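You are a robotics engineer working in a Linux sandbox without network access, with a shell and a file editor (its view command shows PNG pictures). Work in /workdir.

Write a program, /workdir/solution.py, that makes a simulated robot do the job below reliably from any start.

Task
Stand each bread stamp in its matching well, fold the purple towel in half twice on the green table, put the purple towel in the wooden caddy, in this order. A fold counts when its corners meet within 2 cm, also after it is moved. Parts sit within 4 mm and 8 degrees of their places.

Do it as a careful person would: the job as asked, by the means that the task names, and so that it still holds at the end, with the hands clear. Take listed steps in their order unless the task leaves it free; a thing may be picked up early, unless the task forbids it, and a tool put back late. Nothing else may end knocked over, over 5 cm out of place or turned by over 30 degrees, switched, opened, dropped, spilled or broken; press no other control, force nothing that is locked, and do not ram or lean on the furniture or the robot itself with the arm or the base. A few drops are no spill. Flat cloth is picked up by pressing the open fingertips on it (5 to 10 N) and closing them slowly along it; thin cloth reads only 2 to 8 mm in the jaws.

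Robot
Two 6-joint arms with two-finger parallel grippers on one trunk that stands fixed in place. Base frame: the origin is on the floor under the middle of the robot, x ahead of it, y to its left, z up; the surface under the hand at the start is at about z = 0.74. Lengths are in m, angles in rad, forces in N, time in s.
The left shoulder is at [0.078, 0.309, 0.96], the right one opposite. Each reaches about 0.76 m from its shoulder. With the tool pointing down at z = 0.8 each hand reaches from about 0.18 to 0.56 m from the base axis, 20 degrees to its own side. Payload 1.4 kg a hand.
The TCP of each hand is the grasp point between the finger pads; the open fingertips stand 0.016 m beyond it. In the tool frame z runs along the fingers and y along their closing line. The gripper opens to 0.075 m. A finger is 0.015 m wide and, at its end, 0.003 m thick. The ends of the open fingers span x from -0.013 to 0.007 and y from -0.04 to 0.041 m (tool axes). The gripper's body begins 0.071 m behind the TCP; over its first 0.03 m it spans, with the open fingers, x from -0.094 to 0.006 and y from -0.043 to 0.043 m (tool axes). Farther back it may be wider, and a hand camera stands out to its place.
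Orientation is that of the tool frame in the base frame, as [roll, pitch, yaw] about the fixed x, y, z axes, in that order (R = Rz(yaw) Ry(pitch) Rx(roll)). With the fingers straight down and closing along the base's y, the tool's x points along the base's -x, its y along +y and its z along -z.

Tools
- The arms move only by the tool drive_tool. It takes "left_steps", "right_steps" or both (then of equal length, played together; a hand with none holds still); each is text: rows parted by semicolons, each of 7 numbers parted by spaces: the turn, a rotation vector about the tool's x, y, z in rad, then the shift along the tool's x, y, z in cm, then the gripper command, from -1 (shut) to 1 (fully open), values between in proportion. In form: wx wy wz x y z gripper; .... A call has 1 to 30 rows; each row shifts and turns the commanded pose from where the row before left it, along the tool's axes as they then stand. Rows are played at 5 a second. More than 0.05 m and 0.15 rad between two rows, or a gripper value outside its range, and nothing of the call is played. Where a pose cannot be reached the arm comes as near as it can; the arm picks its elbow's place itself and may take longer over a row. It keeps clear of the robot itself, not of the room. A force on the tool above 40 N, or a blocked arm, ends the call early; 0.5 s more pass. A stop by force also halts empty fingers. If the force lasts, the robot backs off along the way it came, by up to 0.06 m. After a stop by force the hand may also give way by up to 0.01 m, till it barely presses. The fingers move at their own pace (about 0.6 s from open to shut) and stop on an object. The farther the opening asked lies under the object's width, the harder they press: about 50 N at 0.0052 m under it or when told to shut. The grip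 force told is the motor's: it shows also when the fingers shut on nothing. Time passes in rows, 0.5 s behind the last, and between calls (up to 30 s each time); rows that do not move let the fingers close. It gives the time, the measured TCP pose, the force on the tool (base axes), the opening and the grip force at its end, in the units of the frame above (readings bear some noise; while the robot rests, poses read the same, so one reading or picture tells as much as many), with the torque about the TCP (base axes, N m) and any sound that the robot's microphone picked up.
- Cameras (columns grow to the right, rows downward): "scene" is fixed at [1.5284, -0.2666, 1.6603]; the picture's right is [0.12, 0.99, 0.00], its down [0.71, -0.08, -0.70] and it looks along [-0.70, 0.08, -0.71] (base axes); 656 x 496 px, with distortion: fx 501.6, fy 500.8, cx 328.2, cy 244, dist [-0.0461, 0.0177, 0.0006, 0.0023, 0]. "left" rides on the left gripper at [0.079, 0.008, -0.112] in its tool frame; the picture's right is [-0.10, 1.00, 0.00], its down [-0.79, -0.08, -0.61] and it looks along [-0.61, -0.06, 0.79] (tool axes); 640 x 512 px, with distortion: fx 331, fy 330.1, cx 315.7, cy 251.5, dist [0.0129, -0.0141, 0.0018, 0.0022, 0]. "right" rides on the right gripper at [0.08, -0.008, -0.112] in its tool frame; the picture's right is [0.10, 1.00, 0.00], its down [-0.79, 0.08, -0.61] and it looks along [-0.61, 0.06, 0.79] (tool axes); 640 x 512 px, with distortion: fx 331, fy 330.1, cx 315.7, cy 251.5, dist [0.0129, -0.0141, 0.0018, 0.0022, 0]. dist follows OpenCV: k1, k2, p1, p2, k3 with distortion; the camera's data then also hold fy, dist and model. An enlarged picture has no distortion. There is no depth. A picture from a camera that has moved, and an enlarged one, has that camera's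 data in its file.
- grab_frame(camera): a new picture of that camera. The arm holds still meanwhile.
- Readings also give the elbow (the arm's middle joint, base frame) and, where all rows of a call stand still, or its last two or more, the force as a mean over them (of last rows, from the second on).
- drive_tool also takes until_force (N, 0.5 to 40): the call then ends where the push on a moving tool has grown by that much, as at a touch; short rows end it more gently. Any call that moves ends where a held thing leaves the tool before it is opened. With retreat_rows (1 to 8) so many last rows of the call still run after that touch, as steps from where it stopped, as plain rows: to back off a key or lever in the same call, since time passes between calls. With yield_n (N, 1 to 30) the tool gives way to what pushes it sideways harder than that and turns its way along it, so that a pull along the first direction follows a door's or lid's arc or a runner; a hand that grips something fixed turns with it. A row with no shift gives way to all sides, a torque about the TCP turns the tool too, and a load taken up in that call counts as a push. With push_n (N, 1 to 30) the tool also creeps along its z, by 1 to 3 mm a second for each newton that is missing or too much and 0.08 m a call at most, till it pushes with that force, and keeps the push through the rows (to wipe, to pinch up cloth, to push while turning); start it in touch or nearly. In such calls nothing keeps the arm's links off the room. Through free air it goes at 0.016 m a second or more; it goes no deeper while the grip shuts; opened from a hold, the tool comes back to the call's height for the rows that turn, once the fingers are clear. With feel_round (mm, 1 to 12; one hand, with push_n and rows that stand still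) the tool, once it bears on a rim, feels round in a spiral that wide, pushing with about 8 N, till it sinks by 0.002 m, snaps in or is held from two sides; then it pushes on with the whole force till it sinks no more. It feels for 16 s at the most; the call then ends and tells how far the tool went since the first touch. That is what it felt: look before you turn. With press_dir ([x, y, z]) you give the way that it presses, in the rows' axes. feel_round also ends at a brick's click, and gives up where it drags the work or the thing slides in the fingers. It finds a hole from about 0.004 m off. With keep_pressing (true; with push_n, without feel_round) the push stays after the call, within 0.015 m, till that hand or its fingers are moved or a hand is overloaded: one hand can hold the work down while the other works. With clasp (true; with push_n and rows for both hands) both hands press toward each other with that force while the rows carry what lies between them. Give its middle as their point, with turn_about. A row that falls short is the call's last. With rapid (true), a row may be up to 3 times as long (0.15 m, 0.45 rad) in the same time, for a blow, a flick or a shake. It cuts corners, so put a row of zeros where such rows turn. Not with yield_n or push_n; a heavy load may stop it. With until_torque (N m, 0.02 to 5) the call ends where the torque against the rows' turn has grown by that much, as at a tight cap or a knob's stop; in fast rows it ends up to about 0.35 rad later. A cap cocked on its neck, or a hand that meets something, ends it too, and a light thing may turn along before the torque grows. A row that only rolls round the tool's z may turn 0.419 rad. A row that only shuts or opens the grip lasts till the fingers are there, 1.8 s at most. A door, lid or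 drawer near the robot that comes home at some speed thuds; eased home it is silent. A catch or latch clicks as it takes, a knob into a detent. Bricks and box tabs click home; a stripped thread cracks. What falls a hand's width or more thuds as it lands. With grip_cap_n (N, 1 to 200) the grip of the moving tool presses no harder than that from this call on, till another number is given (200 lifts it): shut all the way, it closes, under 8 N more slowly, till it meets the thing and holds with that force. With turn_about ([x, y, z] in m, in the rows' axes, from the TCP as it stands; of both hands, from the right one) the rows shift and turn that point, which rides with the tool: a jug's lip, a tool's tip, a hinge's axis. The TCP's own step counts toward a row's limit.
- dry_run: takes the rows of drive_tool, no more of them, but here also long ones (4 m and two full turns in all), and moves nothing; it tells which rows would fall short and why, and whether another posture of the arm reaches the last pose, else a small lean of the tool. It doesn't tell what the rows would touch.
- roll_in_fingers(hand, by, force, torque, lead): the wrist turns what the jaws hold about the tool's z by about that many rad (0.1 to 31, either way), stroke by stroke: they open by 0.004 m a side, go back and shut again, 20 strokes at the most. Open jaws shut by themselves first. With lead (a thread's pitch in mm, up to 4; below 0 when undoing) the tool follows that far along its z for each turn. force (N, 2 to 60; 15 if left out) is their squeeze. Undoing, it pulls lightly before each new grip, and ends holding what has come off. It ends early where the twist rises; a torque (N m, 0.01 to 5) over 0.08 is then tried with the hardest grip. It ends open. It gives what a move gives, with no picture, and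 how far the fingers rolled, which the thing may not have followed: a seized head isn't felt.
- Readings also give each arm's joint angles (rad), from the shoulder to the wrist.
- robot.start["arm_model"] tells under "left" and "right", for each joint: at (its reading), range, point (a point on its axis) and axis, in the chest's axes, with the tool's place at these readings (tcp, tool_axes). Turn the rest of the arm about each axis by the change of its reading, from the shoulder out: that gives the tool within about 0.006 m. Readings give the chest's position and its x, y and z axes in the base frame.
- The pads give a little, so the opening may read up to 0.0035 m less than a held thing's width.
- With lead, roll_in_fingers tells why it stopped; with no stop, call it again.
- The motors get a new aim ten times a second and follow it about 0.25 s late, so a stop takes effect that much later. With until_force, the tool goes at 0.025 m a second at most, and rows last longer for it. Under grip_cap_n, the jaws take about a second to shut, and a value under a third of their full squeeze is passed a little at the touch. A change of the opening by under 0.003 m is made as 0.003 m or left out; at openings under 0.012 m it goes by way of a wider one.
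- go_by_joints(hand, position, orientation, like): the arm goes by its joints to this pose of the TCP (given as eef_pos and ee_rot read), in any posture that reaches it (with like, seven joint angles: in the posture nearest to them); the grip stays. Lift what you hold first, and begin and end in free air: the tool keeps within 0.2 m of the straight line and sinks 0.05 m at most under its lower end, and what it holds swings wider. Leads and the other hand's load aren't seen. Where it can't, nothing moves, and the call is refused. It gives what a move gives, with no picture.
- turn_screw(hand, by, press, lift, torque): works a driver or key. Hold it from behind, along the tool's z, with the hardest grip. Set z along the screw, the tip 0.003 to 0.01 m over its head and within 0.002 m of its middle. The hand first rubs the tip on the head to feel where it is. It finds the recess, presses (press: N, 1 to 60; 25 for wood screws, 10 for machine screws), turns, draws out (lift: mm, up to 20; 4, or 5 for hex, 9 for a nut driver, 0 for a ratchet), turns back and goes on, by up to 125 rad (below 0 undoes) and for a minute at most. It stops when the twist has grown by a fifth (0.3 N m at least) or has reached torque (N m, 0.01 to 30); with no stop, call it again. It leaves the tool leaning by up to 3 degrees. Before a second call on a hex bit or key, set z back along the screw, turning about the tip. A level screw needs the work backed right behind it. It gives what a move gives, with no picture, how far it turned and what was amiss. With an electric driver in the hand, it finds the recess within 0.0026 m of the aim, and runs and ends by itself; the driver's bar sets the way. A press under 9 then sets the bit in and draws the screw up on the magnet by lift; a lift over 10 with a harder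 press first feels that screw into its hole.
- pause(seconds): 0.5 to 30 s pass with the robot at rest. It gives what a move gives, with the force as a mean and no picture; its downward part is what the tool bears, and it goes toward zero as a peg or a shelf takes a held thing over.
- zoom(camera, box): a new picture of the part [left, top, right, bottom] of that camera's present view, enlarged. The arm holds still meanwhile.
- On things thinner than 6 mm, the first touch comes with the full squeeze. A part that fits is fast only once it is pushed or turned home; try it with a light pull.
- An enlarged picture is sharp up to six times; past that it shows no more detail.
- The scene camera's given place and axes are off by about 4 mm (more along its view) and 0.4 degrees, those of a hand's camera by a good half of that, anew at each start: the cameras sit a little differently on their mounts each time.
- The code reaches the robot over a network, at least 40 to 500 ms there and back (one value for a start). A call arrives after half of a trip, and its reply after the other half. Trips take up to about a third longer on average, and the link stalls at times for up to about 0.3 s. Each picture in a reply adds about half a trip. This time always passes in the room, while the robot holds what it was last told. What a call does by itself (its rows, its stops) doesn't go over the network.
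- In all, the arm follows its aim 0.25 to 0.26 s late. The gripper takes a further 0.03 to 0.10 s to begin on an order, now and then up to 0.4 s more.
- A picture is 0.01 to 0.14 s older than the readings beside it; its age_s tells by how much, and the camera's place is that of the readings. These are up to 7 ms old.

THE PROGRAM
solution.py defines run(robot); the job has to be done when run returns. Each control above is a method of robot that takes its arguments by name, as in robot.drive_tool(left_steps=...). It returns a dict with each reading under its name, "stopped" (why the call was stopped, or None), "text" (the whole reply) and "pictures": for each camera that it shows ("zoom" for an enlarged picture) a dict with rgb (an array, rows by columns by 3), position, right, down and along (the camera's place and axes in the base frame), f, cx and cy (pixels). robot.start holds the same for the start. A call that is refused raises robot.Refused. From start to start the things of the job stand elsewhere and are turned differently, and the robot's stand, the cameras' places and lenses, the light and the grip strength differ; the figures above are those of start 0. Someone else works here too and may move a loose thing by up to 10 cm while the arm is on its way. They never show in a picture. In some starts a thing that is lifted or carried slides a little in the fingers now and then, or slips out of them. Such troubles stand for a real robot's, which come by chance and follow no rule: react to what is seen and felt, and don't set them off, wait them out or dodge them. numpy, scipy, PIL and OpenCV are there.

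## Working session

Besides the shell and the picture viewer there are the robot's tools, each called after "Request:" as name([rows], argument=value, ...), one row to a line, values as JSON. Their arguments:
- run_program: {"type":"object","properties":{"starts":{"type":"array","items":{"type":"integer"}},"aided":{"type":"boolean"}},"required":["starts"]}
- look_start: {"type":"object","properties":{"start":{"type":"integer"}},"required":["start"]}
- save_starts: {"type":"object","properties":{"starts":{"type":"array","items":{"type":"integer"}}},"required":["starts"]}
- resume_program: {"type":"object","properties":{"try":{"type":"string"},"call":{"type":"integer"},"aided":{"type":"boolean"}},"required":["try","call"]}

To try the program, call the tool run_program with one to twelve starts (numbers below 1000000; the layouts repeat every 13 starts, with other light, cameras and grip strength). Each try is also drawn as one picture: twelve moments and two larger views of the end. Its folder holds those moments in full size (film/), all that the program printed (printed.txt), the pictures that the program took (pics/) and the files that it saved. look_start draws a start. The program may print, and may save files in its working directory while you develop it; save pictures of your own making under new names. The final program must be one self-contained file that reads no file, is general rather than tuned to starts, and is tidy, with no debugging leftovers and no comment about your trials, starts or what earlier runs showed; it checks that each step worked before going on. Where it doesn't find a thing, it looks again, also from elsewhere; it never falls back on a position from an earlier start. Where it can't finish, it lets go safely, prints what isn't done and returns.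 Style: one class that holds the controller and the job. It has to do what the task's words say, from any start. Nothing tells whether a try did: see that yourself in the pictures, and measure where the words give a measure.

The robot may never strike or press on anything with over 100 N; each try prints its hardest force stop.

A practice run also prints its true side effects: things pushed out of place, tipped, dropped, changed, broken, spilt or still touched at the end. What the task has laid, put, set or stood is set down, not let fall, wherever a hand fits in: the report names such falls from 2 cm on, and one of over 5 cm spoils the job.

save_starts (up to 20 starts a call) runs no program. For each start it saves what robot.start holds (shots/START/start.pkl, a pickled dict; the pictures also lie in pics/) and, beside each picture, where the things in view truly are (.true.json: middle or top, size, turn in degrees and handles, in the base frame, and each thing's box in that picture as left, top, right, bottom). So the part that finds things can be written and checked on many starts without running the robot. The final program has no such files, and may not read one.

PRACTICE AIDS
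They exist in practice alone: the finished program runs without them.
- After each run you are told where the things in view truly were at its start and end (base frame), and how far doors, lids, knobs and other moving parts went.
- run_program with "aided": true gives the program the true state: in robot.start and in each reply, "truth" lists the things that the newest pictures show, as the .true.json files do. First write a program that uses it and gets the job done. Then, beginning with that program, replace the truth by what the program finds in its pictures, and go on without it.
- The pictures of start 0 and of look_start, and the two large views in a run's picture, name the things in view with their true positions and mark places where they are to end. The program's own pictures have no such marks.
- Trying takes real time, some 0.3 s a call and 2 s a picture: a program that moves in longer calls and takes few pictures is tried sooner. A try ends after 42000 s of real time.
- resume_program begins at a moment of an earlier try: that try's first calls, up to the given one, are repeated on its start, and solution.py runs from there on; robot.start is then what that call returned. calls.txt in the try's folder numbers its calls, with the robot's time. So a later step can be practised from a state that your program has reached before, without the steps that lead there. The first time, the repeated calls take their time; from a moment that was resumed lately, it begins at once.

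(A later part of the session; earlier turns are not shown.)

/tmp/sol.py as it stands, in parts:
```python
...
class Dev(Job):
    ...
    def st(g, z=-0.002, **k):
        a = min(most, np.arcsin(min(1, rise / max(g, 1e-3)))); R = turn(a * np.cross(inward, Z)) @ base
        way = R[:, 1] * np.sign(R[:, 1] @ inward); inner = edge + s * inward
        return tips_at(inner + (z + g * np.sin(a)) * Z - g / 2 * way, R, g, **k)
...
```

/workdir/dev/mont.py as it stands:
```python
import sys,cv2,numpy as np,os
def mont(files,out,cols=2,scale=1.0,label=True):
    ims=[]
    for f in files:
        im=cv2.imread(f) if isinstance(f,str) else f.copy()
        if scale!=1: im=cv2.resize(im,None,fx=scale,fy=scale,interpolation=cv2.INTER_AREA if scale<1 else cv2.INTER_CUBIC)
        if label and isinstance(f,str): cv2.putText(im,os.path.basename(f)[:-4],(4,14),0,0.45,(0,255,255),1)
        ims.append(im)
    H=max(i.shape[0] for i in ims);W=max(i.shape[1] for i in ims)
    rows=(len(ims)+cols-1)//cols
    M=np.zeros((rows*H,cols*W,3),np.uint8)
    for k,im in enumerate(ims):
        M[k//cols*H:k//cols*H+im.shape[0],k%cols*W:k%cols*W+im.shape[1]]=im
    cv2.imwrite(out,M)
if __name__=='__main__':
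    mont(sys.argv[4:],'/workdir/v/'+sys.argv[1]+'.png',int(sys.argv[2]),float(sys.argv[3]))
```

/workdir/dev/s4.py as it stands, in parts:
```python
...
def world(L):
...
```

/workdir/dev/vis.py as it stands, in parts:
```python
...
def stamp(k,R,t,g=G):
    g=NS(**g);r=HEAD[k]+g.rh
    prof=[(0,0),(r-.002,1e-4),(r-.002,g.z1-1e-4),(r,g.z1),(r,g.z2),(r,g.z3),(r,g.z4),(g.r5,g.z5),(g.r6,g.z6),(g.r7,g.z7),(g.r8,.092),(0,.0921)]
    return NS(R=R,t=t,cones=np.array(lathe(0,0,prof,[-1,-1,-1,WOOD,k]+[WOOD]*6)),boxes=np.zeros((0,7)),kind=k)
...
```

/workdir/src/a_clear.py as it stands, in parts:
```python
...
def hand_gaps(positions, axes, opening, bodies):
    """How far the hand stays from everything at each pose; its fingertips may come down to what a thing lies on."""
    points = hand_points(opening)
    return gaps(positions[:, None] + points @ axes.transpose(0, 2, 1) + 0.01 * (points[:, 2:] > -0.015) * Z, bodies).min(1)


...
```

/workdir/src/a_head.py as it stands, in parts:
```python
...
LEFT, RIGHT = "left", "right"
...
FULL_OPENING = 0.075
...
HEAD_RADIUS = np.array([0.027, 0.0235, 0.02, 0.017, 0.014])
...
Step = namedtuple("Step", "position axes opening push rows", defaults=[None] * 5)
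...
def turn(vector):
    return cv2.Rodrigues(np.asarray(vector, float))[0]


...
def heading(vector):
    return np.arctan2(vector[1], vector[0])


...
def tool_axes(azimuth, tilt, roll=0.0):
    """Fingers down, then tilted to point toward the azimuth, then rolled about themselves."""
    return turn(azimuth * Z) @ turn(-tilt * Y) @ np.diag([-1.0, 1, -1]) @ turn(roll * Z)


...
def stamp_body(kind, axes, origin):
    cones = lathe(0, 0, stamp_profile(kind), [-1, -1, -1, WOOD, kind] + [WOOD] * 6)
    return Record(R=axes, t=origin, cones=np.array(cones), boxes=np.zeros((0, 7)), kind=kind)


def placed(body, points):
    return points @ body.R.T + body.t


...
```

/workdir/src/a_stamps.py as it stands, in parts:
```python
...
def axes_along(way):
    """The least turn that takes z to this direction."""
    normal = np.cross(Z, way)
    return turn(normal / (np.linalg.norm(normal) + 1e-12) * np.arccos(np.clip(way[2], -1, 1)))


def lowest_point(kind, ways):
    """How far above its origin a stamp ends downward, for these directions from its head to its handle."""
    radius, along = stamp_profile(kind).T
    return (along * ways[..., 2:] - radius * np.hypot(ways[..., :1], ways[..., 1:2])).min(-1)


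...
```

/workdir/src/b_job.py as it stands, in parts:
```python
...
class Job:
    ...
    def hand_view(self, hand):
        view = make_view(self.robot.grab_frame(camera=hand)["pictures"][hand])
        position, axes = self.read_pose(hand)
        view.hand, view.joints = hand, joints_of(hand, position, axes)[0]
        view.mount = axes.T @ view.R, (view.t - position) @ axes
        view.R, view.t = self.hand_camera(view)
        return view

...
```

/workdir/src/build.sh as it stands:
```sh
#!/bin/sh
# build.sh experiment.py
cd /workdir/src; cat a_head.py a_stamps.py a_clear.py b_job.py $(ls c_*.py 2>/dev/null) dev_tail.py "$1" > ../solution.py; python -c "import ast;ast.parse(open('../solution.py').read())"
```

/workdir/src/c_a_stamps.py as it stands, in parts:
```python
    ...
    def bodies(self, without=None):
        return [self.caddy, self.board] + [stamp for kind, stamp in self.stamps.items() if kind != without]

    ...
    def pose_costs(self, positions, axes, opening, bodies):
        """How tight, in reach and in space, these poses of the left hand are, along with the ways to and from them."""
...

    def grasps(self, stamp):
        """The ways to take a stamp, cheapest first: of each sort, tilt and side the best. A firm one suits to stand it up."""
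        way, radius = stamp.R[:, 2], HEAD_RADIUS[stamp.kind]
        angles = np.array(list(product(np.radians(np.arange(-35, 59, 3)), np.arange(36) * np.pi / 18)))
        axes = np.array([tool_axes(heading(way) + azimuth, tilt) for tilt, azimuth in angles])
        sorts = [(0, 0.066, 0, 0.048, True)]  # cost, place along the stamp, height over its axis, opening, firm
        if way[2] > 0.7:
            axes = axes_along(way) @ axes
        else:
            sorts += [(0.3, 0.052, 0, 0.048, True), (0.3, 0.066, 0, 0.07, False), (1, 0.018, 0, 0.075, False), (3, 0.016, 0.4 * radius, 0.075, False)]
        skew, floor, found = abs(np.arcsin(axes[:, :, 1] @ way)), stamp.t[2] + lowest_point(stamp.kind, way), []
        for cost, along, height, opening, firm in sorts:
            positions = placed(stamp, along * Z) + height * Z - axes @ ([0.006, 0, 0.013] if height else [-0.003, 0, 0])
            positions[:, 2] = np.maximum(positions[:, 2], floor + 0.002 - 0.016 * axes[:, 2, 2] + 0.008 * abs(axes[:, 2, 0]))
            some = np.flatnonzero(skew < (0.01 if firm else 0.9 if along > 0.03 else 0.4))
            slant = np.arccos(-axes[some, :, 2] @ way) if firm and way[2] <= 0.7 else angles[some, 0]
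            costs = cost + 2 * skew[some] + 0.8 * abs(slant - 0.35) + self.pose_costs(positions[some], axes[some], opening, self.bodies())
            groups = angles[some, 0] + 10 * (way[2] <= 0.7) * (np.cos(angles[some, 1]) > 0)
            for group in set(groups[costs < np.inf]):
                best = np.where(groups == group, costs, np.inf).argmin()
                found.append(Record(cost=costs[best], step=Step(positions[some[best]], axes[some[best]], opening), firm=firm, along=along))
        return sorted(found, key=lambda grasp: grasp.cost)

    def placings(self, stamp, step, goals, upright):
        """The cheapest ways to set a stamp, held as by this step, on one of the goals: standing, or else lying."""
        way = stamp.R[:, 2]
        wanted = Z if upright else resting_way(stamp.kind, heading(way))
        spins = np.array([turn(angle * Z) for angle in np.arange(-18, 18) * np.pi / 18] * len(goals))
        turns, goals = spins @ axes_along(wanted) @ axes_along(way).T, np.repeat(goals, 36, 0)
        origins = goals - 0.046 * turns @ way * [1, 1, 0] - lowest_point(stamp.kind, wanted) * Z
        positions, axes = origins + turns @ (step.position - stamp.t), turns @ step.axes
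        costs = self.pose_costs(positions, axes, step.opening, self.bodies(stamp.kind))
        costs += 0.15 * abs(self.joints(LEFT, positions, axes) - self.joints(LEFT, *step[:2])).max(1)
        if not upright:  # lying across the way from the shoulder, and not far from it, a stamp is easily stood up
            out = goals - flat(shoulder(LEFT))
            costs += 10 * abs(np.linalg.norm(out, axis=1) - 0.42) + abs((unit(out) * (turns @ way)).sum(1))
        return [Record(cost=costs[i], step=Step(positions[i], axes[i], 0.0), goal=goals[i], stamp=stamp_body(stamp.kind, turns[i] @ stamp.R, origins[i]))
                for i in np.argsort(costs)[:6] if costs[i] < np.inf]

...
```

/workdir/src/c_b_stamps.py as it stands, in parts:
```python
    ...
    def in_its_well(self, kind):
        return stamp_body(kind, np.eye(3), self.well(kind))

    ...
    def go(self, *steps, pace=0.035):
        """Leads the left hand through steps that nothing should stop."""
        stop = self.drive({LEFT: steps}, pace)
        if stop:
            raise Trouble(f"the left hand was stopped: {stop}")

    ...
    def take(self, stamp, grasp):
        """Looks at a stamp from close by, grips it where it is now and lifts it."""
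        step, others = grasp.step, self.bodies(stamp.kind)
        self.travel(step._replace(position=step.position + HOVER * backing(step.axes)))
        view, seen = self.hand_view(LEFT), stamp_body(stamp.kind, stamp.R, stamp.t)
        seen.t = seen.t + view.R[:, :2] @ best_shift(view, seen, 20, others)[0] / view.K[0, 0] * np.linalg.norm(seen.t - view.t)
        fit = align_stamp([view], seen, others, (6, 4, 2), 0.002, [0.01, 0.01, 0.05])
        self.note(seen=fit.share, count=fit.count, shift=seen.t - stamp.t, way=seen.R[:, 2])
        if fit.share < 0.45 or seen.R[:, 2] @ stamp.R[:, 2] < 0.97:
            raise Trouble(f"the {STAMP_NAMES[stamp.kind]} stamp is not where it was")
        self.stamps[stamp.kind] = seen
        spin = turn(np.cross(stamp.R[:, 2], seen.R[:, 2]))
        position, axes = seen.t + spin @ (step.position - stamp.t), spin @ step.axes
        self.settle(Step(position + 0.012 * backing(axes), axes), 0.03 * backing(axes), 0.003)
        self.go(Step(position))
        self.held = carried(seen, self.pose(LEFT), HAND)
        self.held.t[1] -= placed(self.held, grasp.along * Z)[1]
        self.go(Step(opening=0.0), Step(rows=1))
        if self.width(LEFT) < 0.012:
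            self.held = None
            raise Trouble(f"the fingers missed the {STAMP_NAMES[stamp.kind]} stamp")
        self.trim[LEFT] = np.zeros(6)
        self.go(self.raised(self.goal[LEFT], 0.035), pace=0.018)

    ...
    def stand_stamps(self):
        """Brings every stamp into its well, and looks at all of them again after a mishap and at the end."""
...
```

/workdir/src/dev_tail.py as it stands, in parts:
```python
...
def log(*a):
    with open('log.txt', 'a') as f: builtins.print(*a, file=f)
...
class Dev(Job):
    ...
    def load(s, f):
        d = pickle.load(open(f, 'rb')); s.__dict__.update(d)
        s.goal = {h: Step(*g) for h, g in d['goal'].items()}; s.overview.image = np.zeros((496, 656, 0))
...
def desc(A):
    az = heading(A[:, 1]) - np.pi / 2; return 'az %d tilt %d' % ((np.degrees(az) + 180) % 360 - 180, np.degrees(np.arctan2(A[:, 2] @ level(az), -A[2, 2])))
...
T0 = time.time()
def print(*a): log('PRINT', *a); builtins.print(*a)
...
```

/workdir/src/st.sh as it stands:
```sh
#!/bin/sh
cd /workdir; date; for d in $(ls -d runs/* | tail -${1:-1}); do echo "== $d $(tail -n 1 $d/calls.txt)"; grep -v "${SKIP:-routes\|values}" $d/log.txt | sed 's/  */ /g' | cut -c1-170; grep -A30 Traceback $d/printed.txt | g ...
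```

View /workdir/v/a.png

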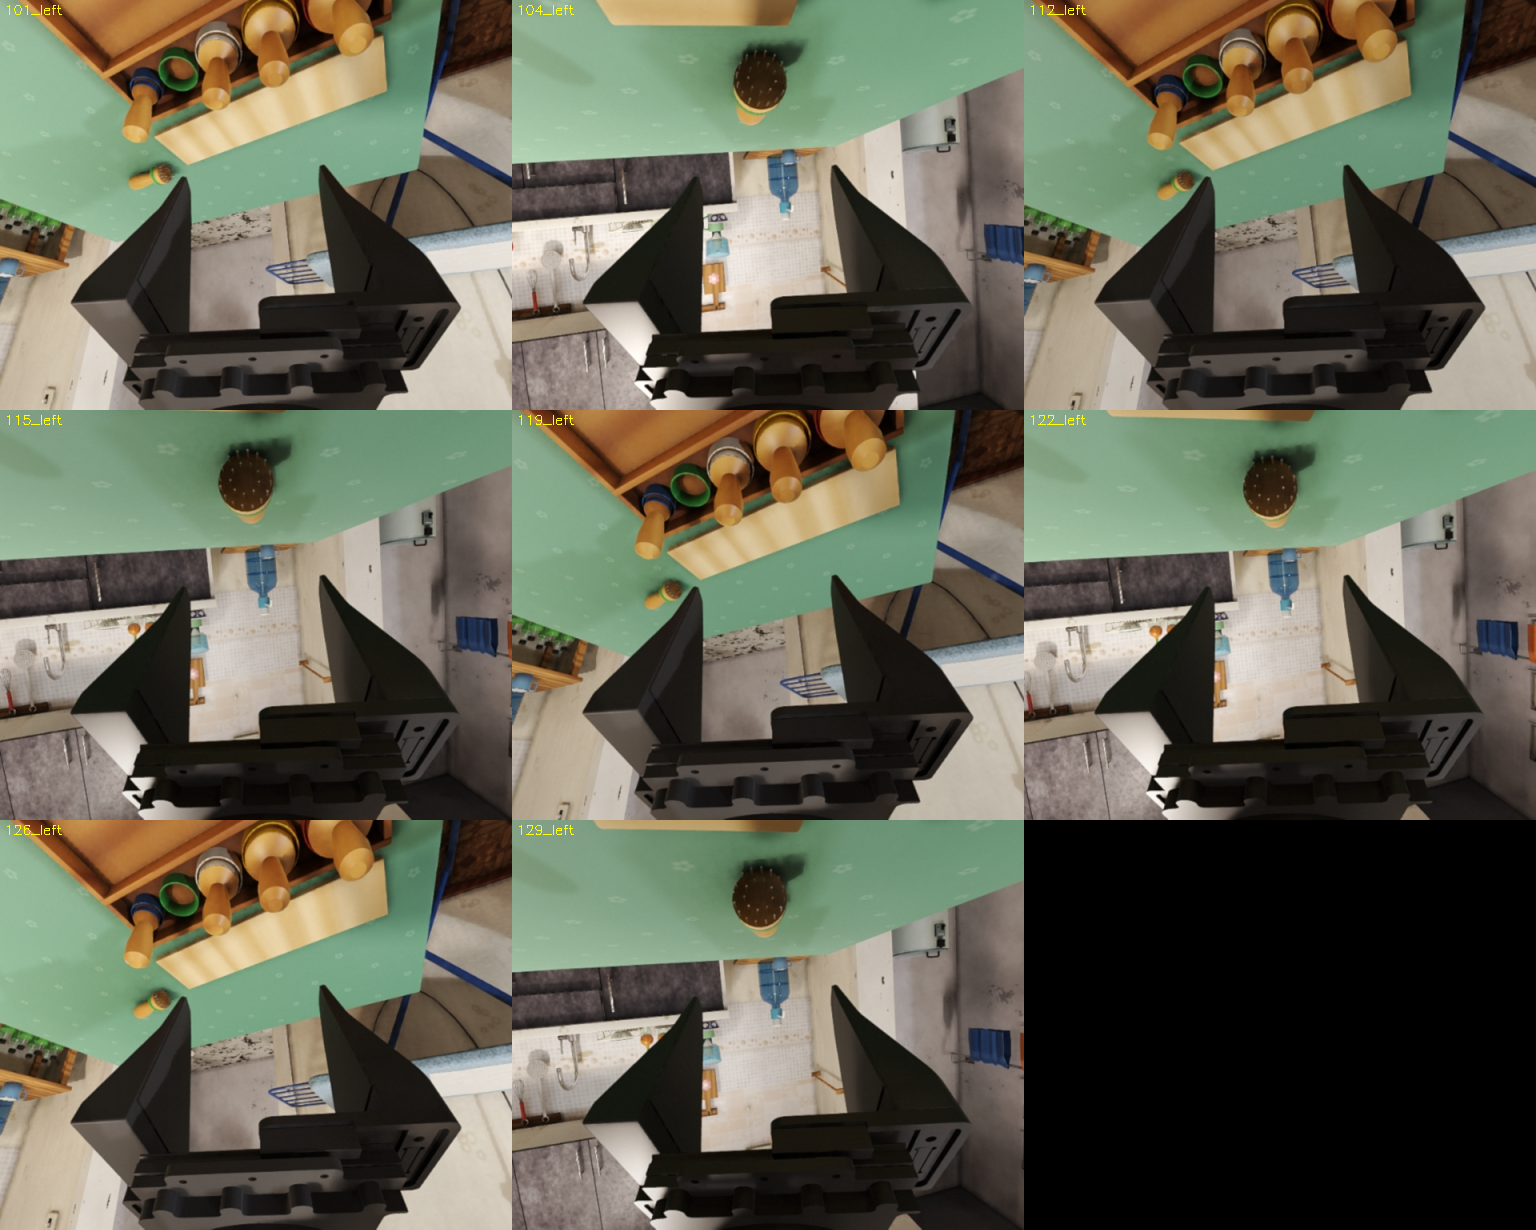

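```bash
cd /workdir/dev; cat > s6.py <<'EOF'
from s4 import *
j=world(5); st=j.stamps[3]
for k in (0,1,2,4): j.stamps[k]=j.in_its_well(k)
way=st.R[:,2]; print(st.t,way)
best=[]
for spin in np.radians([-50,-35,-20,0,20,35,50]):
  for skew in np.radians([-20,-10,0,10,20]):
    for tilt in np.radians(np.arange(45,72,2)):
        A=turn(spin*way)@tool_axes(heading(way)+skew,tilt)
        for over in (0.004,0,-0.003):
            al=np.arange(0.004,0.04,0.001)
            P=placed(st,al[:,None]*Z)+over*Z-A@[0.007,0,0.016]
            AA=np.repeat(A[None],len(al),0)
            room=j.room(LEFT,P,AA); gap=hand_gaps(P,AA,0.056,[j.caddy,j.board])
            ok=(room>0.015)&(gap>0.002)
            if ok.any(): best.append((over,al[ok].max(),np.degrees(spin),np.degrees(skew),np.degrees(tilt),gap[ok][-1]))
for over in (0.004,0,-0.003):
    print(np.array(sorted([b for b in best if b[0]==over],key=lambda b:-b[1])[:6]))
EOF
python s6.py
```

```text
[0.7282 0.4886 0.7585] [ 0.9957  0.0522 -0.0764]
[[  0.004    0.039   20.     -10.      63.       0.0029]
 [  0.004    0.039   35.     -20.      67.       0.0109]
 [  0.004    0.039   35.     -20.      69.       0.0096]
 [  0.004    0.039   35.     -20.      71.       0.0058]
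 [  0.004    0.039   35.     -10.      59.       0.0074]
 [  0.004    0.039   35.     -10.      61.       0.009 ]]
[[  0.       0.039   35.     -20.      67.       0.0069]
 [  0.       0.039   35.     -20.      69.       0.0056]
 [  0.       0.039   35.     -10.      59.       0.0061]
 [  0.       0.039   35.     -10.      61.       0.0075]
 [  0.       0.039   35.     -10.      63.       0.0047]
 [  0.       0.039   50.     -20.      63.       0.0031]]
[[ -0.003    0.039   35.     -20.      67.       0.0053]
 [ -0.003    0.039   35.     -20.      69.       0.0032]
 [ -0.003    0.039   35.     -10.      59.       0.0045]
 [ -0.003    0.039   35.     -10.      61.       0.0045]
 [ -0.003    0.038   35.     -20.      65.       0.0053]
 [ -0.003    0.035   35.     -10.      57.       0.0048]]
```

```bash
cd /workdir; python - <<'EOF'
p='src/c_a_stamps.py'; s=open(p).read()
old=s[s.index("    def grasps(self"):s.index("    def placings")]
new='''    def grasps(self, stamp):
        """The ways to take a stamp, cheapest first: of each sort, tilt and side the best. A firm one suits to stand it up."""
        way, stands = stamp.R[:, 2], stamp.R[2, 2] > 0.7
        angles = np.array(list(product(np.radians(np.arange(-35, 65, 3)), np.arange(36) * np.pi / 18)))
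        level_axes = np.array([tool_axes(heading(way) + azimuth, tilt) for tilt, azimuth in angles])
        sorts = [(0, 0.066, 0, 0, 0.048, True)]  # cost, place along the stamp and along the fingers, roll about the stamp, opening, firm
        if not stands:
            wide = min(FULL_OPENING, 2 * HEAD_RADIUS[stamp.kind] + 0.02)
            sorts += [(0.3, 0.052, 0, 0, 0.048, True), (0.3, 0.066, 0, 0, 0.07, False), (1, 0.018, 0, 0, wide, False)]
            sorts += [(2, 0.018, 0.007, roll, wide, False) for roll in (0, 0.4, -0.4)]
        floor, found = stamp.t[2] + lowest_point(stamp.kind, way), []
        for cost, along, depth, roll, opening, firm in sorts:
            axes = (axes_along(way) if stands else turn(roll * way)) @ level_axes
            positions, skew = placed(stamp, along * Z) - axes @ [-0.003 + 0.7 * depth, 0, depth], abs(np.arcsin(axes[:, :, 1] @ way))
            lowest = floor + 0.002 - 0.016 * axes[:, 2, 2] + abs(axes[:, 2, :2]) @ [0.008, opening / 2]
            positions[:, 2] = np.maximum(positions[:, 2], lowest)
            some = np.flatnonzero(skew < (0.01 if firm else 0.9 if along > 0.03 else 0.4))
            slant = np.arccos(-axes[some, :, 2] @ way) if firm and not stands else angles[some, 0]
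            costs = cost + 2 * skew[some] + 0.8 * abs(slant - 0.35) + self.pose_costs(positions[some], axes[some], opening, self.bodies())
            groups = angles[some, 0] + 10 * (not stands) * (np.cos(angles[some, 1]) > 0)
            for group in set(groups[costs < np.inf]):
                best = np.where(groups == group, costs, np.inf).argmin()
                found.append(Record(cost=costs[best], step=Step(positions[some[best]], axes[some[best]], opening), firm=firm, along=along))
        return sorted(found, key=lambda grasp: grasp.cost)

'''
s=s.replace(old,new)
open(p,'w').write(s)
p='src/c_b_stamps.py'; s=open(p).read()
s=s.replace("""        if fit.share < 0.45 or seen.R[:, 2] @ stamp.R[:, 2] < 0.97:
""","""        if fit.share < 0.35 or seen.R[:, 2] @ stamp.R[:, 2] < 0.97:
""")
s=s.replace("""        self.go(Step(position))
        self.held = carried""","""        self.go(Step(position - 0.002 * Z))
        self.peek_hand('before')
        self.held = carried""")
open(p,'w').write(s)
EOF
cat >> src/dev_tail.py <<'EOF'
Dev.peek_hand = lambda s, tag: s.hand_view(LEFT) if getattr(s, 'verbose', 0) else None
EOF
cat > dev/s6.py <<'EOF'
from s4 import *
j=world(5); st=j.stamps[3]
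for k in (0,1,2,4): j.stamps[k]=j.in_its_well(k)
for dx in (0,0.005,0.01,0.015,0.02):
    s=stamp_body(3,st.R,st.t+[dx,0,0]); j.stamps[3]=s
    t0=time.time(); G=j.grasps(s); print(dx,time.time()-t0)
    for g in G[:3]:
        A=g.step.axes; lo=g.step.position+A@[0.007,0,0.016]; print('  %.2f'%g.cost,g.along,desc(A),'jaw z',A[2,1].round(2),'corner along/over',((lo-s.t)@s.R[:,2]).round(4),(lo[2]-placed(s,0.018*Z)[2]).round(4),j.room(LEFT,*g.step[:2]).round(3))
EOF
cd dev; python s6.py; python s4.py 5 10 6 12 | cut -c1-150
```

```text
0 0.04996609687805176
  4.54 0.018 az   -9 tilt  55 jaw z 0.38 corner along/over 0.0232 -0.0046 0.091
  5.04 0.018 az  -20 tilt  57 jaw z 0.36 corner along/over 0.0239 -0.005 0.074
0.005 0.04625654220581055
  4.76 0.018 az   -9 tilt  55 jaw z 0.38 corner along/over 0.0232 -0.0046 0.043
0.01 0.044172048568725586
0.015 0.04861950874328613
0.02 0.043731689453125
L 5
  kind 4 stage 0 cost -0.36 grasp 0.15 0.066 az    0 tilt  31 -> 0.09 az    0 tilt  31 [0.64 0.34] 0.4s
  kind 2 stage 0 cost -0.18 grasp 0.01 0.066 az    0 tilt  19 -> 0.10 az    0 tilt  19 [0.54 0.34] 0.3s
  kind 1 stage 0 cost -0.10 grasp 0.01 0.066 az    0 tilt  19 -> 0.03 az  -20 tilt  18 [0.48 0.34] 0.2s
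  kind 0 stage 0 cost 0.26 grasp 0.11 0.066 az    0 tilt  28 -> 0.15 az  -59 tilt  28 [0.42 0.34] 0.1s
  kind 3 stage 2 cost 9.09 grasp 4.54 0.018 az   -9 tilt  55 -> 1.00 az  -29 tilt  55 [0.39 0.55] 0.3s
  kind 3 stage 2 cost 4.07 grasp 0.31 0.066 az  -17 tilt  19 -> 0.20 az  -47 tilt  19 [0.39 0.55] 2.1s
  kind 3 stage 1 cost 2.43 grasp 0.67 0.066 az  -47 tilt -25 -> 0.21 az  -17 tilt  68 [0.48 0.55] 1.4s
  kind 3 stage 0 cost -0.36 grasp 0.01 0.066 az  -16 tilt  18 -> 0.08 az  -16 tilt  19 [0.59 0.34] 0.1s
L 10
  kind 1 stage 0 cost -0.10 grasp 0.01 0.066 az    0 tilt  19 -> 0.04 az  -20 tilt  18 [0.48 0.29] 0.9s
  kind 3 stage 0 cost -0.05 grasp 0.32 0.066 az    0 tilt  43 -> 0.08 az  -40 tilt  43 [0.59 0.29] 0.9s
  kind 0 stage 0 cost 0.77 grasp 0.62 0.066 az   71 tilt  22 -> 0.15 az   80 tilt  43 [0.42 0.29] 0.8s
  kind 2 stage 0 cost 1.77 grasp 0.89 0.066 az  107 tilt -29 -> 1.17 az  -72 tilt  68 [0.54 0.29] 0.7s
  kind 4 stage 2 cost 5.98 grasp 2.01 0.018 az    7 tilt  49 -> 0.57 az  -33 tilt  48 [0.39 0.57] 0.7s
  kind 4 stage 1 cost 2.52 grasp 0.90 0.066 az  -33 tilt -22 -> 0.21 az  -23 tilt  68 [0.45 0.54] 1.3s
  kind 4 stage 0 cost -0.33 grasp 0.15 0.066 az  -22 tilt  30 -> 0.12 az  -12 tilt  31 [0.64 0.29] 0.1s
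L 6
  kind 4 stage 0 cost -0.48 grasp 0.01 0.066 az    0 tilt  19 -> 0.11 az  -10 tilt  18 [0.59 0.24] 0.9s
  kind 1 stage 0 cost -0.09 grasp 0.01 0.066 az    0 tilt  19 -> 0.04 az  -30 tilt  19 [0.43 0.24] 0.9s
  kind 0 stage 0 cost 0.57 grasp 0.39 0.066 az   70 tilt  21 -> 0.17 az   70 tilt  37 [0.37 0.24] 0.8s
  kind 2 stage 0 cost 1.78 grasp 1.03 0.066 az   86 tilt -29 -> 1.05 az  -73 tilt  68 [0.49 0.24] 0.7s
  kind 3 stage 2 cost 5.64 grasp 1.58 0.018 az  -25 tilt  49 -> 0.52 az  -35 tilt  48 [0.4  0.54] 0.8s
  kind 3 stage 1 cost 2.91 grasp 1.14 0.066 az  -35 tilt -25 -> 0.22 az  -35 tilt  68 [0.49 0.45] 1.4s
  kind 3 stage 0 cost -0.33 grasp 0.01 0.066 az  -35 tilt  18 -> 0.10 az  -25 tilt  19 [0.54 0.24] 0.1s
L 12
  kind 4 stage 0 cost -0.48 grasp 0.01 0.066 az    0 tilt  19 -> 0.10 az  -10 tilt  18 [0.59 0.24] 0.9s
  kind 1 stage 0 cost -0.08 grasp 0.01 0.066 az    0 tilt  19 -> 0.05 az  -40 tilt  19 [0.43 0.24] 0.8s
  kind 0 stage 0 cost 0.17 grasp 0.01 0.066 az    0 tilt  19 -> 0.16 az  -70 tilt  19 [0.37 0.24] 0.7s
  kind 2 stage 0 cost 1.83 grasp 1.37 0.066 az   81 tilt -29 -> 0.77 az  -79 tilt  68 [0.49 0.24] 0.6s
  kind 3 stage 2 cost 5.44 grasp 1.69 0.066 az   58 tilt  46 -> 0.20 az  108 tilt  45 [0.4  0.54] 0.8s
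  kind 3 stage 0 cost 1.62 grasp 0.56 0.066 az  -52 tilt  34 -> 1.51 az   97 tilt -60 [0.54 0.24] 0.7s
```

```bash
cd /workdir; python - <<'EOF'
p='src/c_a_stamps.py'; s=open(p).read()
s=s.replace("sorts += [(2, 0.018, 0.007, roll, wide, False) for roll in (0, 0.4, -0.4)]","sorts += [(cost, along, 0.007, roll, wide, False) for cost, along in ((2, 0.018), (4, 0.011)) for roll in (0, 0.4, -0.4)]")
open(p,'w').write(s)
EOF
cat > src/e54.py <<'EOF'
def run(robot):
    j = Dev(robot); j.load('/workdir/runs/073_start5/078_state.pkl'); j.verbose = 1; j.stand_stamps(); log('real', time.time() - T0)
EOF
sh src/build.sh e54.py
```

```text
(no output)
```

Request:
resume_program(try="073_start5", call=78, aided=true)

```text
start 5: the program ran to its end; ended at 268 s after 85 calls; force stops 0; side effects: none; picture: runs/075_start5/film.png
truly, at the start (base frame, m): wooden caddy middle [0.52, 0.24, 0.755], turned 90.0 degrees; smallest bread stamp middle [0.541, 0.426, 0.796], turned -157.0 degrees; small bread stamp middle [0.774, 0.491, 0.755], turned -108.0 degrees; medium bread stamp middle [0.383, 0.438, 0.796], turned 47.0 degrees; large bread stamp middle [0.475, 0.438, 0.796], turned -77.0 degrees; largest bread stamp middle [0.6, 0.453, 0.796], turned 92.0 degrees; purple towel middle [0.511, -0.275, 0.74], its own corners [[0.678, -0.043, 0.741], [0.361, -0.037, 0.742], [0.35, -0.497, 0.734], [0.667, -0.501, 0.73]], 100% lying open; green table top [0.72, 0.12, 0.74], turned 90.0 degrees; wooden caddy top [0.52, 0.204, 0.748], turned 90.0 degrees; stamp board middle [0.536, 0.451, 0.745], turned 92.0 degrees
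truly, at the end (base frame, m): wooden caddy middle [0.52, 0.24, 0.755], turned 90.0 degrees; smallest bread stamp middle [0.636, 0.341, 0.794], turned -127.0 degrees; small bread stamp middle [0.59, 0.34, 0.794], turned -104.0 degrees; medium bread stamp middle [0.539, 0.34, 0.794], turned 57.0 degrees; large bread stamp middle [0.482, 0.341, 0.794], turned -97.0 degrees; largest bread stamp middle [0.416, 0.341, 0.794], turned 142.0 degrees; purple towel middle [0.511, -0.275, 0.74], its own corners [[0.678, -0.043, 0.741], [0.361, -0.037, 0.742], [0.35, -0.497, 0.734], [0.667, -0.501, 0.73]], 100% lying open; green table top [0.72, 0.12, 0.74], turned 90.0 degrees; wooden caddy top [0.52, 0.204, 0.748], turned 90.0 degrees; stamp board middle [0.536, 0.451, 0.745], turned 92.0 degrees
Looking again: the small stamp did not stay as it was set.
```

```bash
cd /workdir; SKIP='routes\|values\|score' sh src/st.sh 1;  python dev/mont.py a 4 0.6 $(ls runs/075_start5/pics/*left.png | head -16)
```

```text
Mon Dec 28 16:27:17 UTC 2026
== runs/075_start5 163 267.4 s drive_tool
SURVEY board [-0.2 -0.5 -5. ] 2.4 2.0
 found #3 t 126.8 kind 0 est-true [-1. -0.7 0. ] tilt 0.0 0 true-well [1. 0.7 0. ] w 0.0747
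 found #3 t 126.8 kind 4 est-true [-0.2 0.8 0. ] tilt 0.0 0 true-well [ 0.2 -0.8 0. ] w 0.0747
 found #3 t 126.8 kind 3 est-true [-0.7 1. 0.5] tilt 94.4 94 true-well [184.3 149.5 -39. ] w 0.0747
 found #3 t 126.8 kind 2 est-true [-0.9 1.1 0. ] tilt 0.0 0 true-well [ 0.9 -1.1 0. ] w 0.0747
 found #3 t 126.8 kind 1 est-true [-1.5 -0.3 0. ] tilt 0.0 0 true-well [1.5 0.3 0. ] w 0.0747
TAKE #3 3 cost 4.40 0.018 az -9 tilt 55 real 16
 note #5 seen 0.7292 count 35 shift [-0.0001 0.0003 0.0037] way [ 0.9962 0.0534 -0.0686]
 settle 1 [1. 1.7 2.8]
 settle 1 [-0.3 0.7 -0.8]
 note #13 over [0.0047 0.0044 0.0036]
 release az -29 tilt 55
 SET #15 t 151.4 kind 3 est-true [-6.2 3.6 3.4] tilt 93.9 94 true-well [-188.7 209.5 -38. ] w 0.0544
PRINT Looking again: the small stamp did not stay as it was set.
SURVEY board [-0.3 -0.5 -5. ] 2.4 2.0
 found #19 t 160.3 kind 0 est-true [-1. -0.7 0. ] tilt 0.0 0 true-well [1. 0.7 0. ] w 0.0751
 found #19 t 160.3 kind 4 est-true [-0.2 0.8 0. ] tilt 0.0 0 true-well [ 0.2 -0.8 0. ] w 0.0751
 found #19 t 160.3 kind 3 est-true [-2.4 0. -0.5] tilt 94.4 94 true-well [-188.7 209.5 -38. ] w 0.0751
 found #19 t 160.3 kind 2 est-true [-0.9 1.1 0. ] tilt 0.0 0 true-well [ 0.9 -1.1 0. ] w 0.0751
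 found #19 t 160.3 kind 1 est-true [-1.5 -0.3 0. ] tilt 0.0 0 true-well [1.5 0.3 0. ] w 0.0751
TAKE #19 3 cost 0.31 0.066 az -23 tilt 19 real 112
 note #21 seen 0.8235 count 98 shift [0.0016 0.0037 0.0013] way [ 0.9129 -0.3997 -0.0827]
 settle 1 [1. 1. 2.4]
 settle 1 [2. 0.2 1.4]
 note #29 over [ 0.0015 0.001 -0.0002]
 release az -53 tilt 19
 SET #31 t 185.2 kind 3 est-true [-1.9 1.5 0.5] tilt 94.4 94 true-well [-196.7 206.5 -39. ] w 0.0699
TAKE #31 3 cost 0.67 0.066 az -51 tilt -26 real 167
 note #33 seen 0.6202 count 80 shift [-0.0008 -0.0003 0.0008] way [ 0.6206 -0.7806 -0.0749]
 settle 2 [-0.2 -0. 0.4]
 note #40 held 0.5251 first 0.5251 count 94
 held #40 t 198.0 kind 3 est-true [-2.8 1.9 3. ] tilt 94.5 94 true-well [-198.7 206.5 -11. ] w 0.0255
 note #42 held 0.3726 first 0.2686 count 1
 held #42 t 203.8 kind 3 est-true [0.4 1.6 1.7] tilt 1.7 1 true-well [-139.7 236.5 9. ] w 0.0255
 note #42 fix [-0.001 0.0002 -0.0108] spin [-0.006 -0.0254 0.0144]
 settle 1 [ 0.4 -0.4 0.4]
 note #44 over [0.0022 0.0009 0.001 ]
 release az -11 tilt 69
 SET #46 t 210.3 kind 3 est-true [3. 1.9 0. ] tilt 0.0 0 true-well [-135.7 237.5 -8. ] w 0.0485
TAKE #46 3 cost 0.01 0.066 az 80 tilt 19 real 235
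 note #48 seen 1.0 count 95 shift [-0.0027 0.0004 0.0011] way [-0.0014 -0.0079 1. ]
 settle 1 [ 2. -0.6 3.6]
 note #54 held 0.5882 first 0.5882 count 80
 held #54 t 221.1 kind 3 est-true [-1.2 2.7 2. ] tilt 4.0 4 true-well [-136.7 235.5 19. ] w 0.0248
 note #56 held 0.4731 first 0.4731 count 44
 held #56 t 225.1 kind 3 est-true [-0.8 -1.4 -0.2] tilt 2.1 2 true-well [ 2.3 1.5 38. ] w 0.0248
 note #56 fix [-0.0001 -0.0004 -0.0142] spin [ 0.0311 0.0218 -0.0106]
 settle 1 [-0.4 -0.7 0.7]
 note #58 over [0.0002 0.0008 0.0003]
 release az 20 tilt 16
 SET #60 t 230.8 kind 3 est-true [-0.3 1.5 0. ] tilt 0.0 0 true-well [ 0.3 -1.5 0. ] w 0.0477
SURVEY board [-0.2 -0.5 -5. ] 2.3 2.0
 found #66 t 239.2 kind 4 est-true [-0.2 0.8 0. ] tilt 0.0 0 true-well [ 0.2 -0.8 0. ] w 0.0751
 found #66 t 239.2 kind 3 est-true [-0.3 1.5 0. ] tilt 0.0 0 true-well [ 0.3 -1.5 0. ] w 0.0751
 found #66 t 239.2 kind 2 est-true [-0.9 1.1 0. ] tilt 0.0 0 true-well [ 0.9 -1.1 0. ] w 0.0751
 found #66 t 239.2 kind 1 est-true [-1.5 -0.3 0. ] tilt 0.0 0 true-well [1.5 0.3 0. ] w 0.0751
 found #66 t 239.2 kind 0 est-true [-1.7 -9.4 -0. ] tilt 0.0 0 true-well [1. 0.7 0. ] w 0.0751
TAKE #66 0 cost 0.01 0.066 az 32 tilt 19 real 305
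 note #68 seen 0.8384 count 83 shift [0.0001 0.0097 0.001 ] way [-0.0058 -0.0065 1. ]
 settle 1 [ 1.9 -0.7 2. ]
 note #74 held 0.616 first 0.616 count 77
 held #74 t 249.1 kind 0 est-true [-1.4 1.1 0.3] tilt 1.6 2 true-well [-2. -0.3 29. ] w 0.0248
 note #76 held 0.672 first 0.672 count 84
 held #76 t 250.9 kind 0 est-true [-1.4 0.3 -0.1] tilt 1.2 2 true-well [ 1. -0.3 35. ] w 0.0248
 note #76 fix [ 0.0005 0.0019 -0.0125] spin [ 0.0111 0.0117 -0.0035]
 settle 1 [-0.1 -0.3 0.6]
 note #78 over [0.0004 0.0003 0.0017]
 release az 32 tilt 17
 SET #80 t 257.3 kind 0 est-true [-0. -0.7 0. ] tilt 0.0 0 true-well [0. 0.7 0. ] w 0.0477
SURVEY board [-0.2 -0.5 -5. ] 2.4 2.0
 found #84 t 262.1 kind 0 est-true [-0. -0.7 0. ] tilt 0.0 0 true-well [0. 0.7 0. ] w 0.0751
 found #84 t 262.1 kind 4 est-true [-0.2 0.8 0. ] tilt 0.0 0 true-well [ 0.2 -0.8 0. ] w 0.0751
 found #84 t 262.1 kind 3 est-true [-0.3 1.5 0. ] tilt 0.0 0 true-well [ 0.3 -1.5 0. ] w 0.0751
 found #84 t 262.1 kind 2 est-true [-0.9 1.1 0. ] tilt 0.0 0 true-well [ 0.9 -1.1 0. ] w 0.0751
 found #84 t 262.1 kind 1 est-true [-1.5 -0.3 0. ] tilt 0.0 0 true-well [1.5 0.3 0. ] w 0.0751
real 365.26549530029297
```

```bash
cd /workdir; grep -h "score\|caddy " runs/075_start5/log.txt | sed 's/  */ /g' | cut -c1-150; grep -h "seated" runs/073_start*/log.txt | sed 's/  */ /g' | cut -c1-150 | head -20; ls runs/075_start5/*.view | tr '\n' ' '
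```

```text
 note #1 caddy_score 0.40059998631477356 moved [-0.0001 -0.0002 0. ]
 note #3 caddy 0.6562 count 399 values [0.0053 0.0031 0.0027 0.0002 0.0019 0.0012]
 note #3 kind 0 score 0.0097 seated 0.2482 off [ 0.0004 0.0004 -0.0002]
 note #3 kind 4 score 0.0114 seated 1.1413 off [-0.0003 -0.0008 -0.0012]
 note #3 kind 3 score 1.2697 seated 0.0431 off [-0.0058 -0.0036 0.0003]
 note #3 kind 2 score 0.0948 seated 0.6995 off [-0.0006 -0.0005 -0.0005]
 note #3 kind 1 score 0.0526 seated 0.7178 off [-0. -0.0009 -0.0006]
 note #17 caddy_score 0.39559999108314514 moved [-0. -0.0002 0. ]
 note #19 caddy 0.656 count 410 values [ 0.0051 0.0004 0.0022 -0.0002 0.0014 0.001 ]
 note #19 kind 0 score 0.0075 seated 0.1707 off [ 0.0005 0.0006 -0.0006]
 note #19 kind 4 score 0.0202 seated 1.0338 off [-0.0003 -0.0009 -0.0013]
 note #19 kind 3 score 0.7195 seated 0.0458 off [-0.0061 -0.0034 0.0006]
 note #19 kind 2 score 0.1458 seated 0.7069 off [-0.0003 -0.0006 -0.0003]
 note #19 kind 1 score 0.066 seated 0.7146 off [-0.0001 -0.0006 -0.0003]
 note #56 caddy 0.9316 count 368 values [ 0.0049 0.0075 0.0018 -0.0002 -0.0001 -0. ]
 note #60 caddy 0.9455 count 382 values [ 0.0065 0.0065 0.0037 0.0003 -0.001 -0.0002]
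 note #62 caddy_score 0.3467000126838684 moved [-0. -0.0003 0. ]
 note #64 caddy 0.5759 count 368 values [ 0.0047 0.0021 0.0028 -0.0003 0.0015 0.0003]
 note #64 kind 0 score 0.0044 seated 0.0237 off [ 0.0007 0.0002 -0.0003]
 note #64 kind 4 score 0.0073 seated 0.9297 off [ 0. -0.0006 -0.0012]
 note #64 kind 3 score 0.0732 seated 0.7059 off [-0.0002 -0.0014 -0.0012]
 note #64 kind 2 score 0.086 seated 0.5532 off [-0.0004 -0.0005 -0.0002]
 note #64 kind 1 score 0.0471 seated 0.579 off [ 0.0003 -0.0006 -0.0001]
 note #66 caddy 0.4912 count 362 values [-0.0272 0.0082 -0.0174 -0.0048 -0.006 -0.0102]
 note #66 kind 0 score 0.5472 seated 0.0626 off [ 0.0013 -0.0014 -0.0014]
 note #76 caddy 0.8842 count 420 values [ 0.0048 -0.0033 0.0003 0.0002 -0.0008 0.0012]
 note #80 caddy 0.8765 count 433 values [ 0.0047 -0. -0.002 0.0004 0.0002 0.0011]
 note #82 caddy_score 0.3919000029563904 moved [-0. -0.0002 0. ]
 note #84 caddy 0.5765 count 358 values [ 0.0056 0.0014 0.004 -0.0001 0.0014 0.0008]
 note #84 kind 0 score 0.0037 seated 0.2233 off [-0.0003 0.0011 -0.0004]
 note #84 kind 4 score 0.0073 seated 0.9375 off [-0.0002 -0.0009 -0.0014]
 note #84 kind 3 score 0.0952 seated 0.6151 off [-0.0003 -0.0012 -0.001 ]
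 note #84 kind 2 score 0.0785 seated 0.7045 off [-0.0007 -0.0005 -0.0002]
 note #84 kind 1 score 0.078 seated 0.5521 off [ 0.0002 -0.0007 -0.0003]
 note #23 kind 0 score 2.3971 seated 0.0086 off [-0.0032 0.0031 0.0013]
 note #23 kind 4 score 0.4798 seated 0.047 off [0.0015 0.0006 0.0055]
 note #23 kind 3 score 1.2717 seated 0.0708 off [-0.0007 -0.0008 0.0022]
 note #23 kind 2 score 0.3828 seated 0.067 off [-0.0018 0.0017 -0.0048]
 note #23 kind 1 score 1.4854 seated 0.0301 off [ 0.0005 -0.0004 -0.0015]
 note #23 kind 0 score 1.0866 seated 0.002 off [-0.0008 0.0035 0.0031]
 note #23 kind 4 score 0.7402 seated 0.0284 off [0.0018 0.0027 0.0042]
 note #23 kind 3 score 1.2476 seated 0.1888 off [-0.0072 -0.0038 0. ]
 note #23 kind 2 score 0.9749 seated 0.1688 off [ 0.0015 0.0004 -0.0035]
 note #23 kind 1 score 1.1425 seated 0.0768 off [ 0.002 0.0001 -0.0042]
 note #86 kind 0 score 0.0126 seated 0.1809 off [ 0.0005 0.0008 -0.0005]
 note #86 kind 4 score 0.0091 seated 1.0529 off [-0.0002 -0.0008 -0.0014]
 note #86 kind 3 score 1.1969 seated 0.0404 off [-0.0004 -0.0001 -0.0032]
 note #86 kind 2 score 0.0866 seated 0.625 off [-0.0003 -0.0004 -0.0004]
 note #86 kind 1 score 0.0446 seated 0.724 off [ 0.0001 -0.0002 -0.0003]
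 note #94 kind 0 score 0.0086 seated 0.1746 off [ 0.0004 0.0007 -0.0005]
 note #94 kind 4 score 0.0111 seated 1.0529 off [-0.0004 -0.0008 -0.0014]
 note #94 kind 3 score 1.3636 seated 0.0655 off [-0.0066 -0.0032 0.0005]
 note #94 kind 2 score 0.1188 seated 0.6127 off [-0.0006 -0.0003 -0.0005]
 note #94 kind 1 score 0.0632 seated 0.7312 off [-0. -0.0006 -0.0003]
runs/075_start5/001_scene.view runs/075_start5/003_left.view runs/075_start5/005_left.view runs/075_start5/008_left.view runs/075_start5/015_left.view runs/075_start5/017_scene.view runs/075_start5/019_left.view runs/075_start5/021_left.view runs/075_start5/024_left.view runs/075_start5/031_left.view runs/075_start5/033_left.view runs/075_start5/037_left.view runs/075_start5/040_left.view runs/075_start5/042_left.view runs/075_start5/046_left.view runs/075_start5/048_left.view runs/075_start5/051_left.view runs/075_start5/054_left.view runs/075_start5/056_left.view runs/075_start5/060_left.view runs/075_start5/062_scene.view runs/075_start5/064_left.view runs/075_start5/066_left.view runs/075_start5/068_left.view runs/075_start5/071_left.view runs/075_start5/074_left.view runs/075_start5/076_left.view runs/075_start5/080_left.view runs/075_start5/082_scene.view runs/075_start5/084_left.view 
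```

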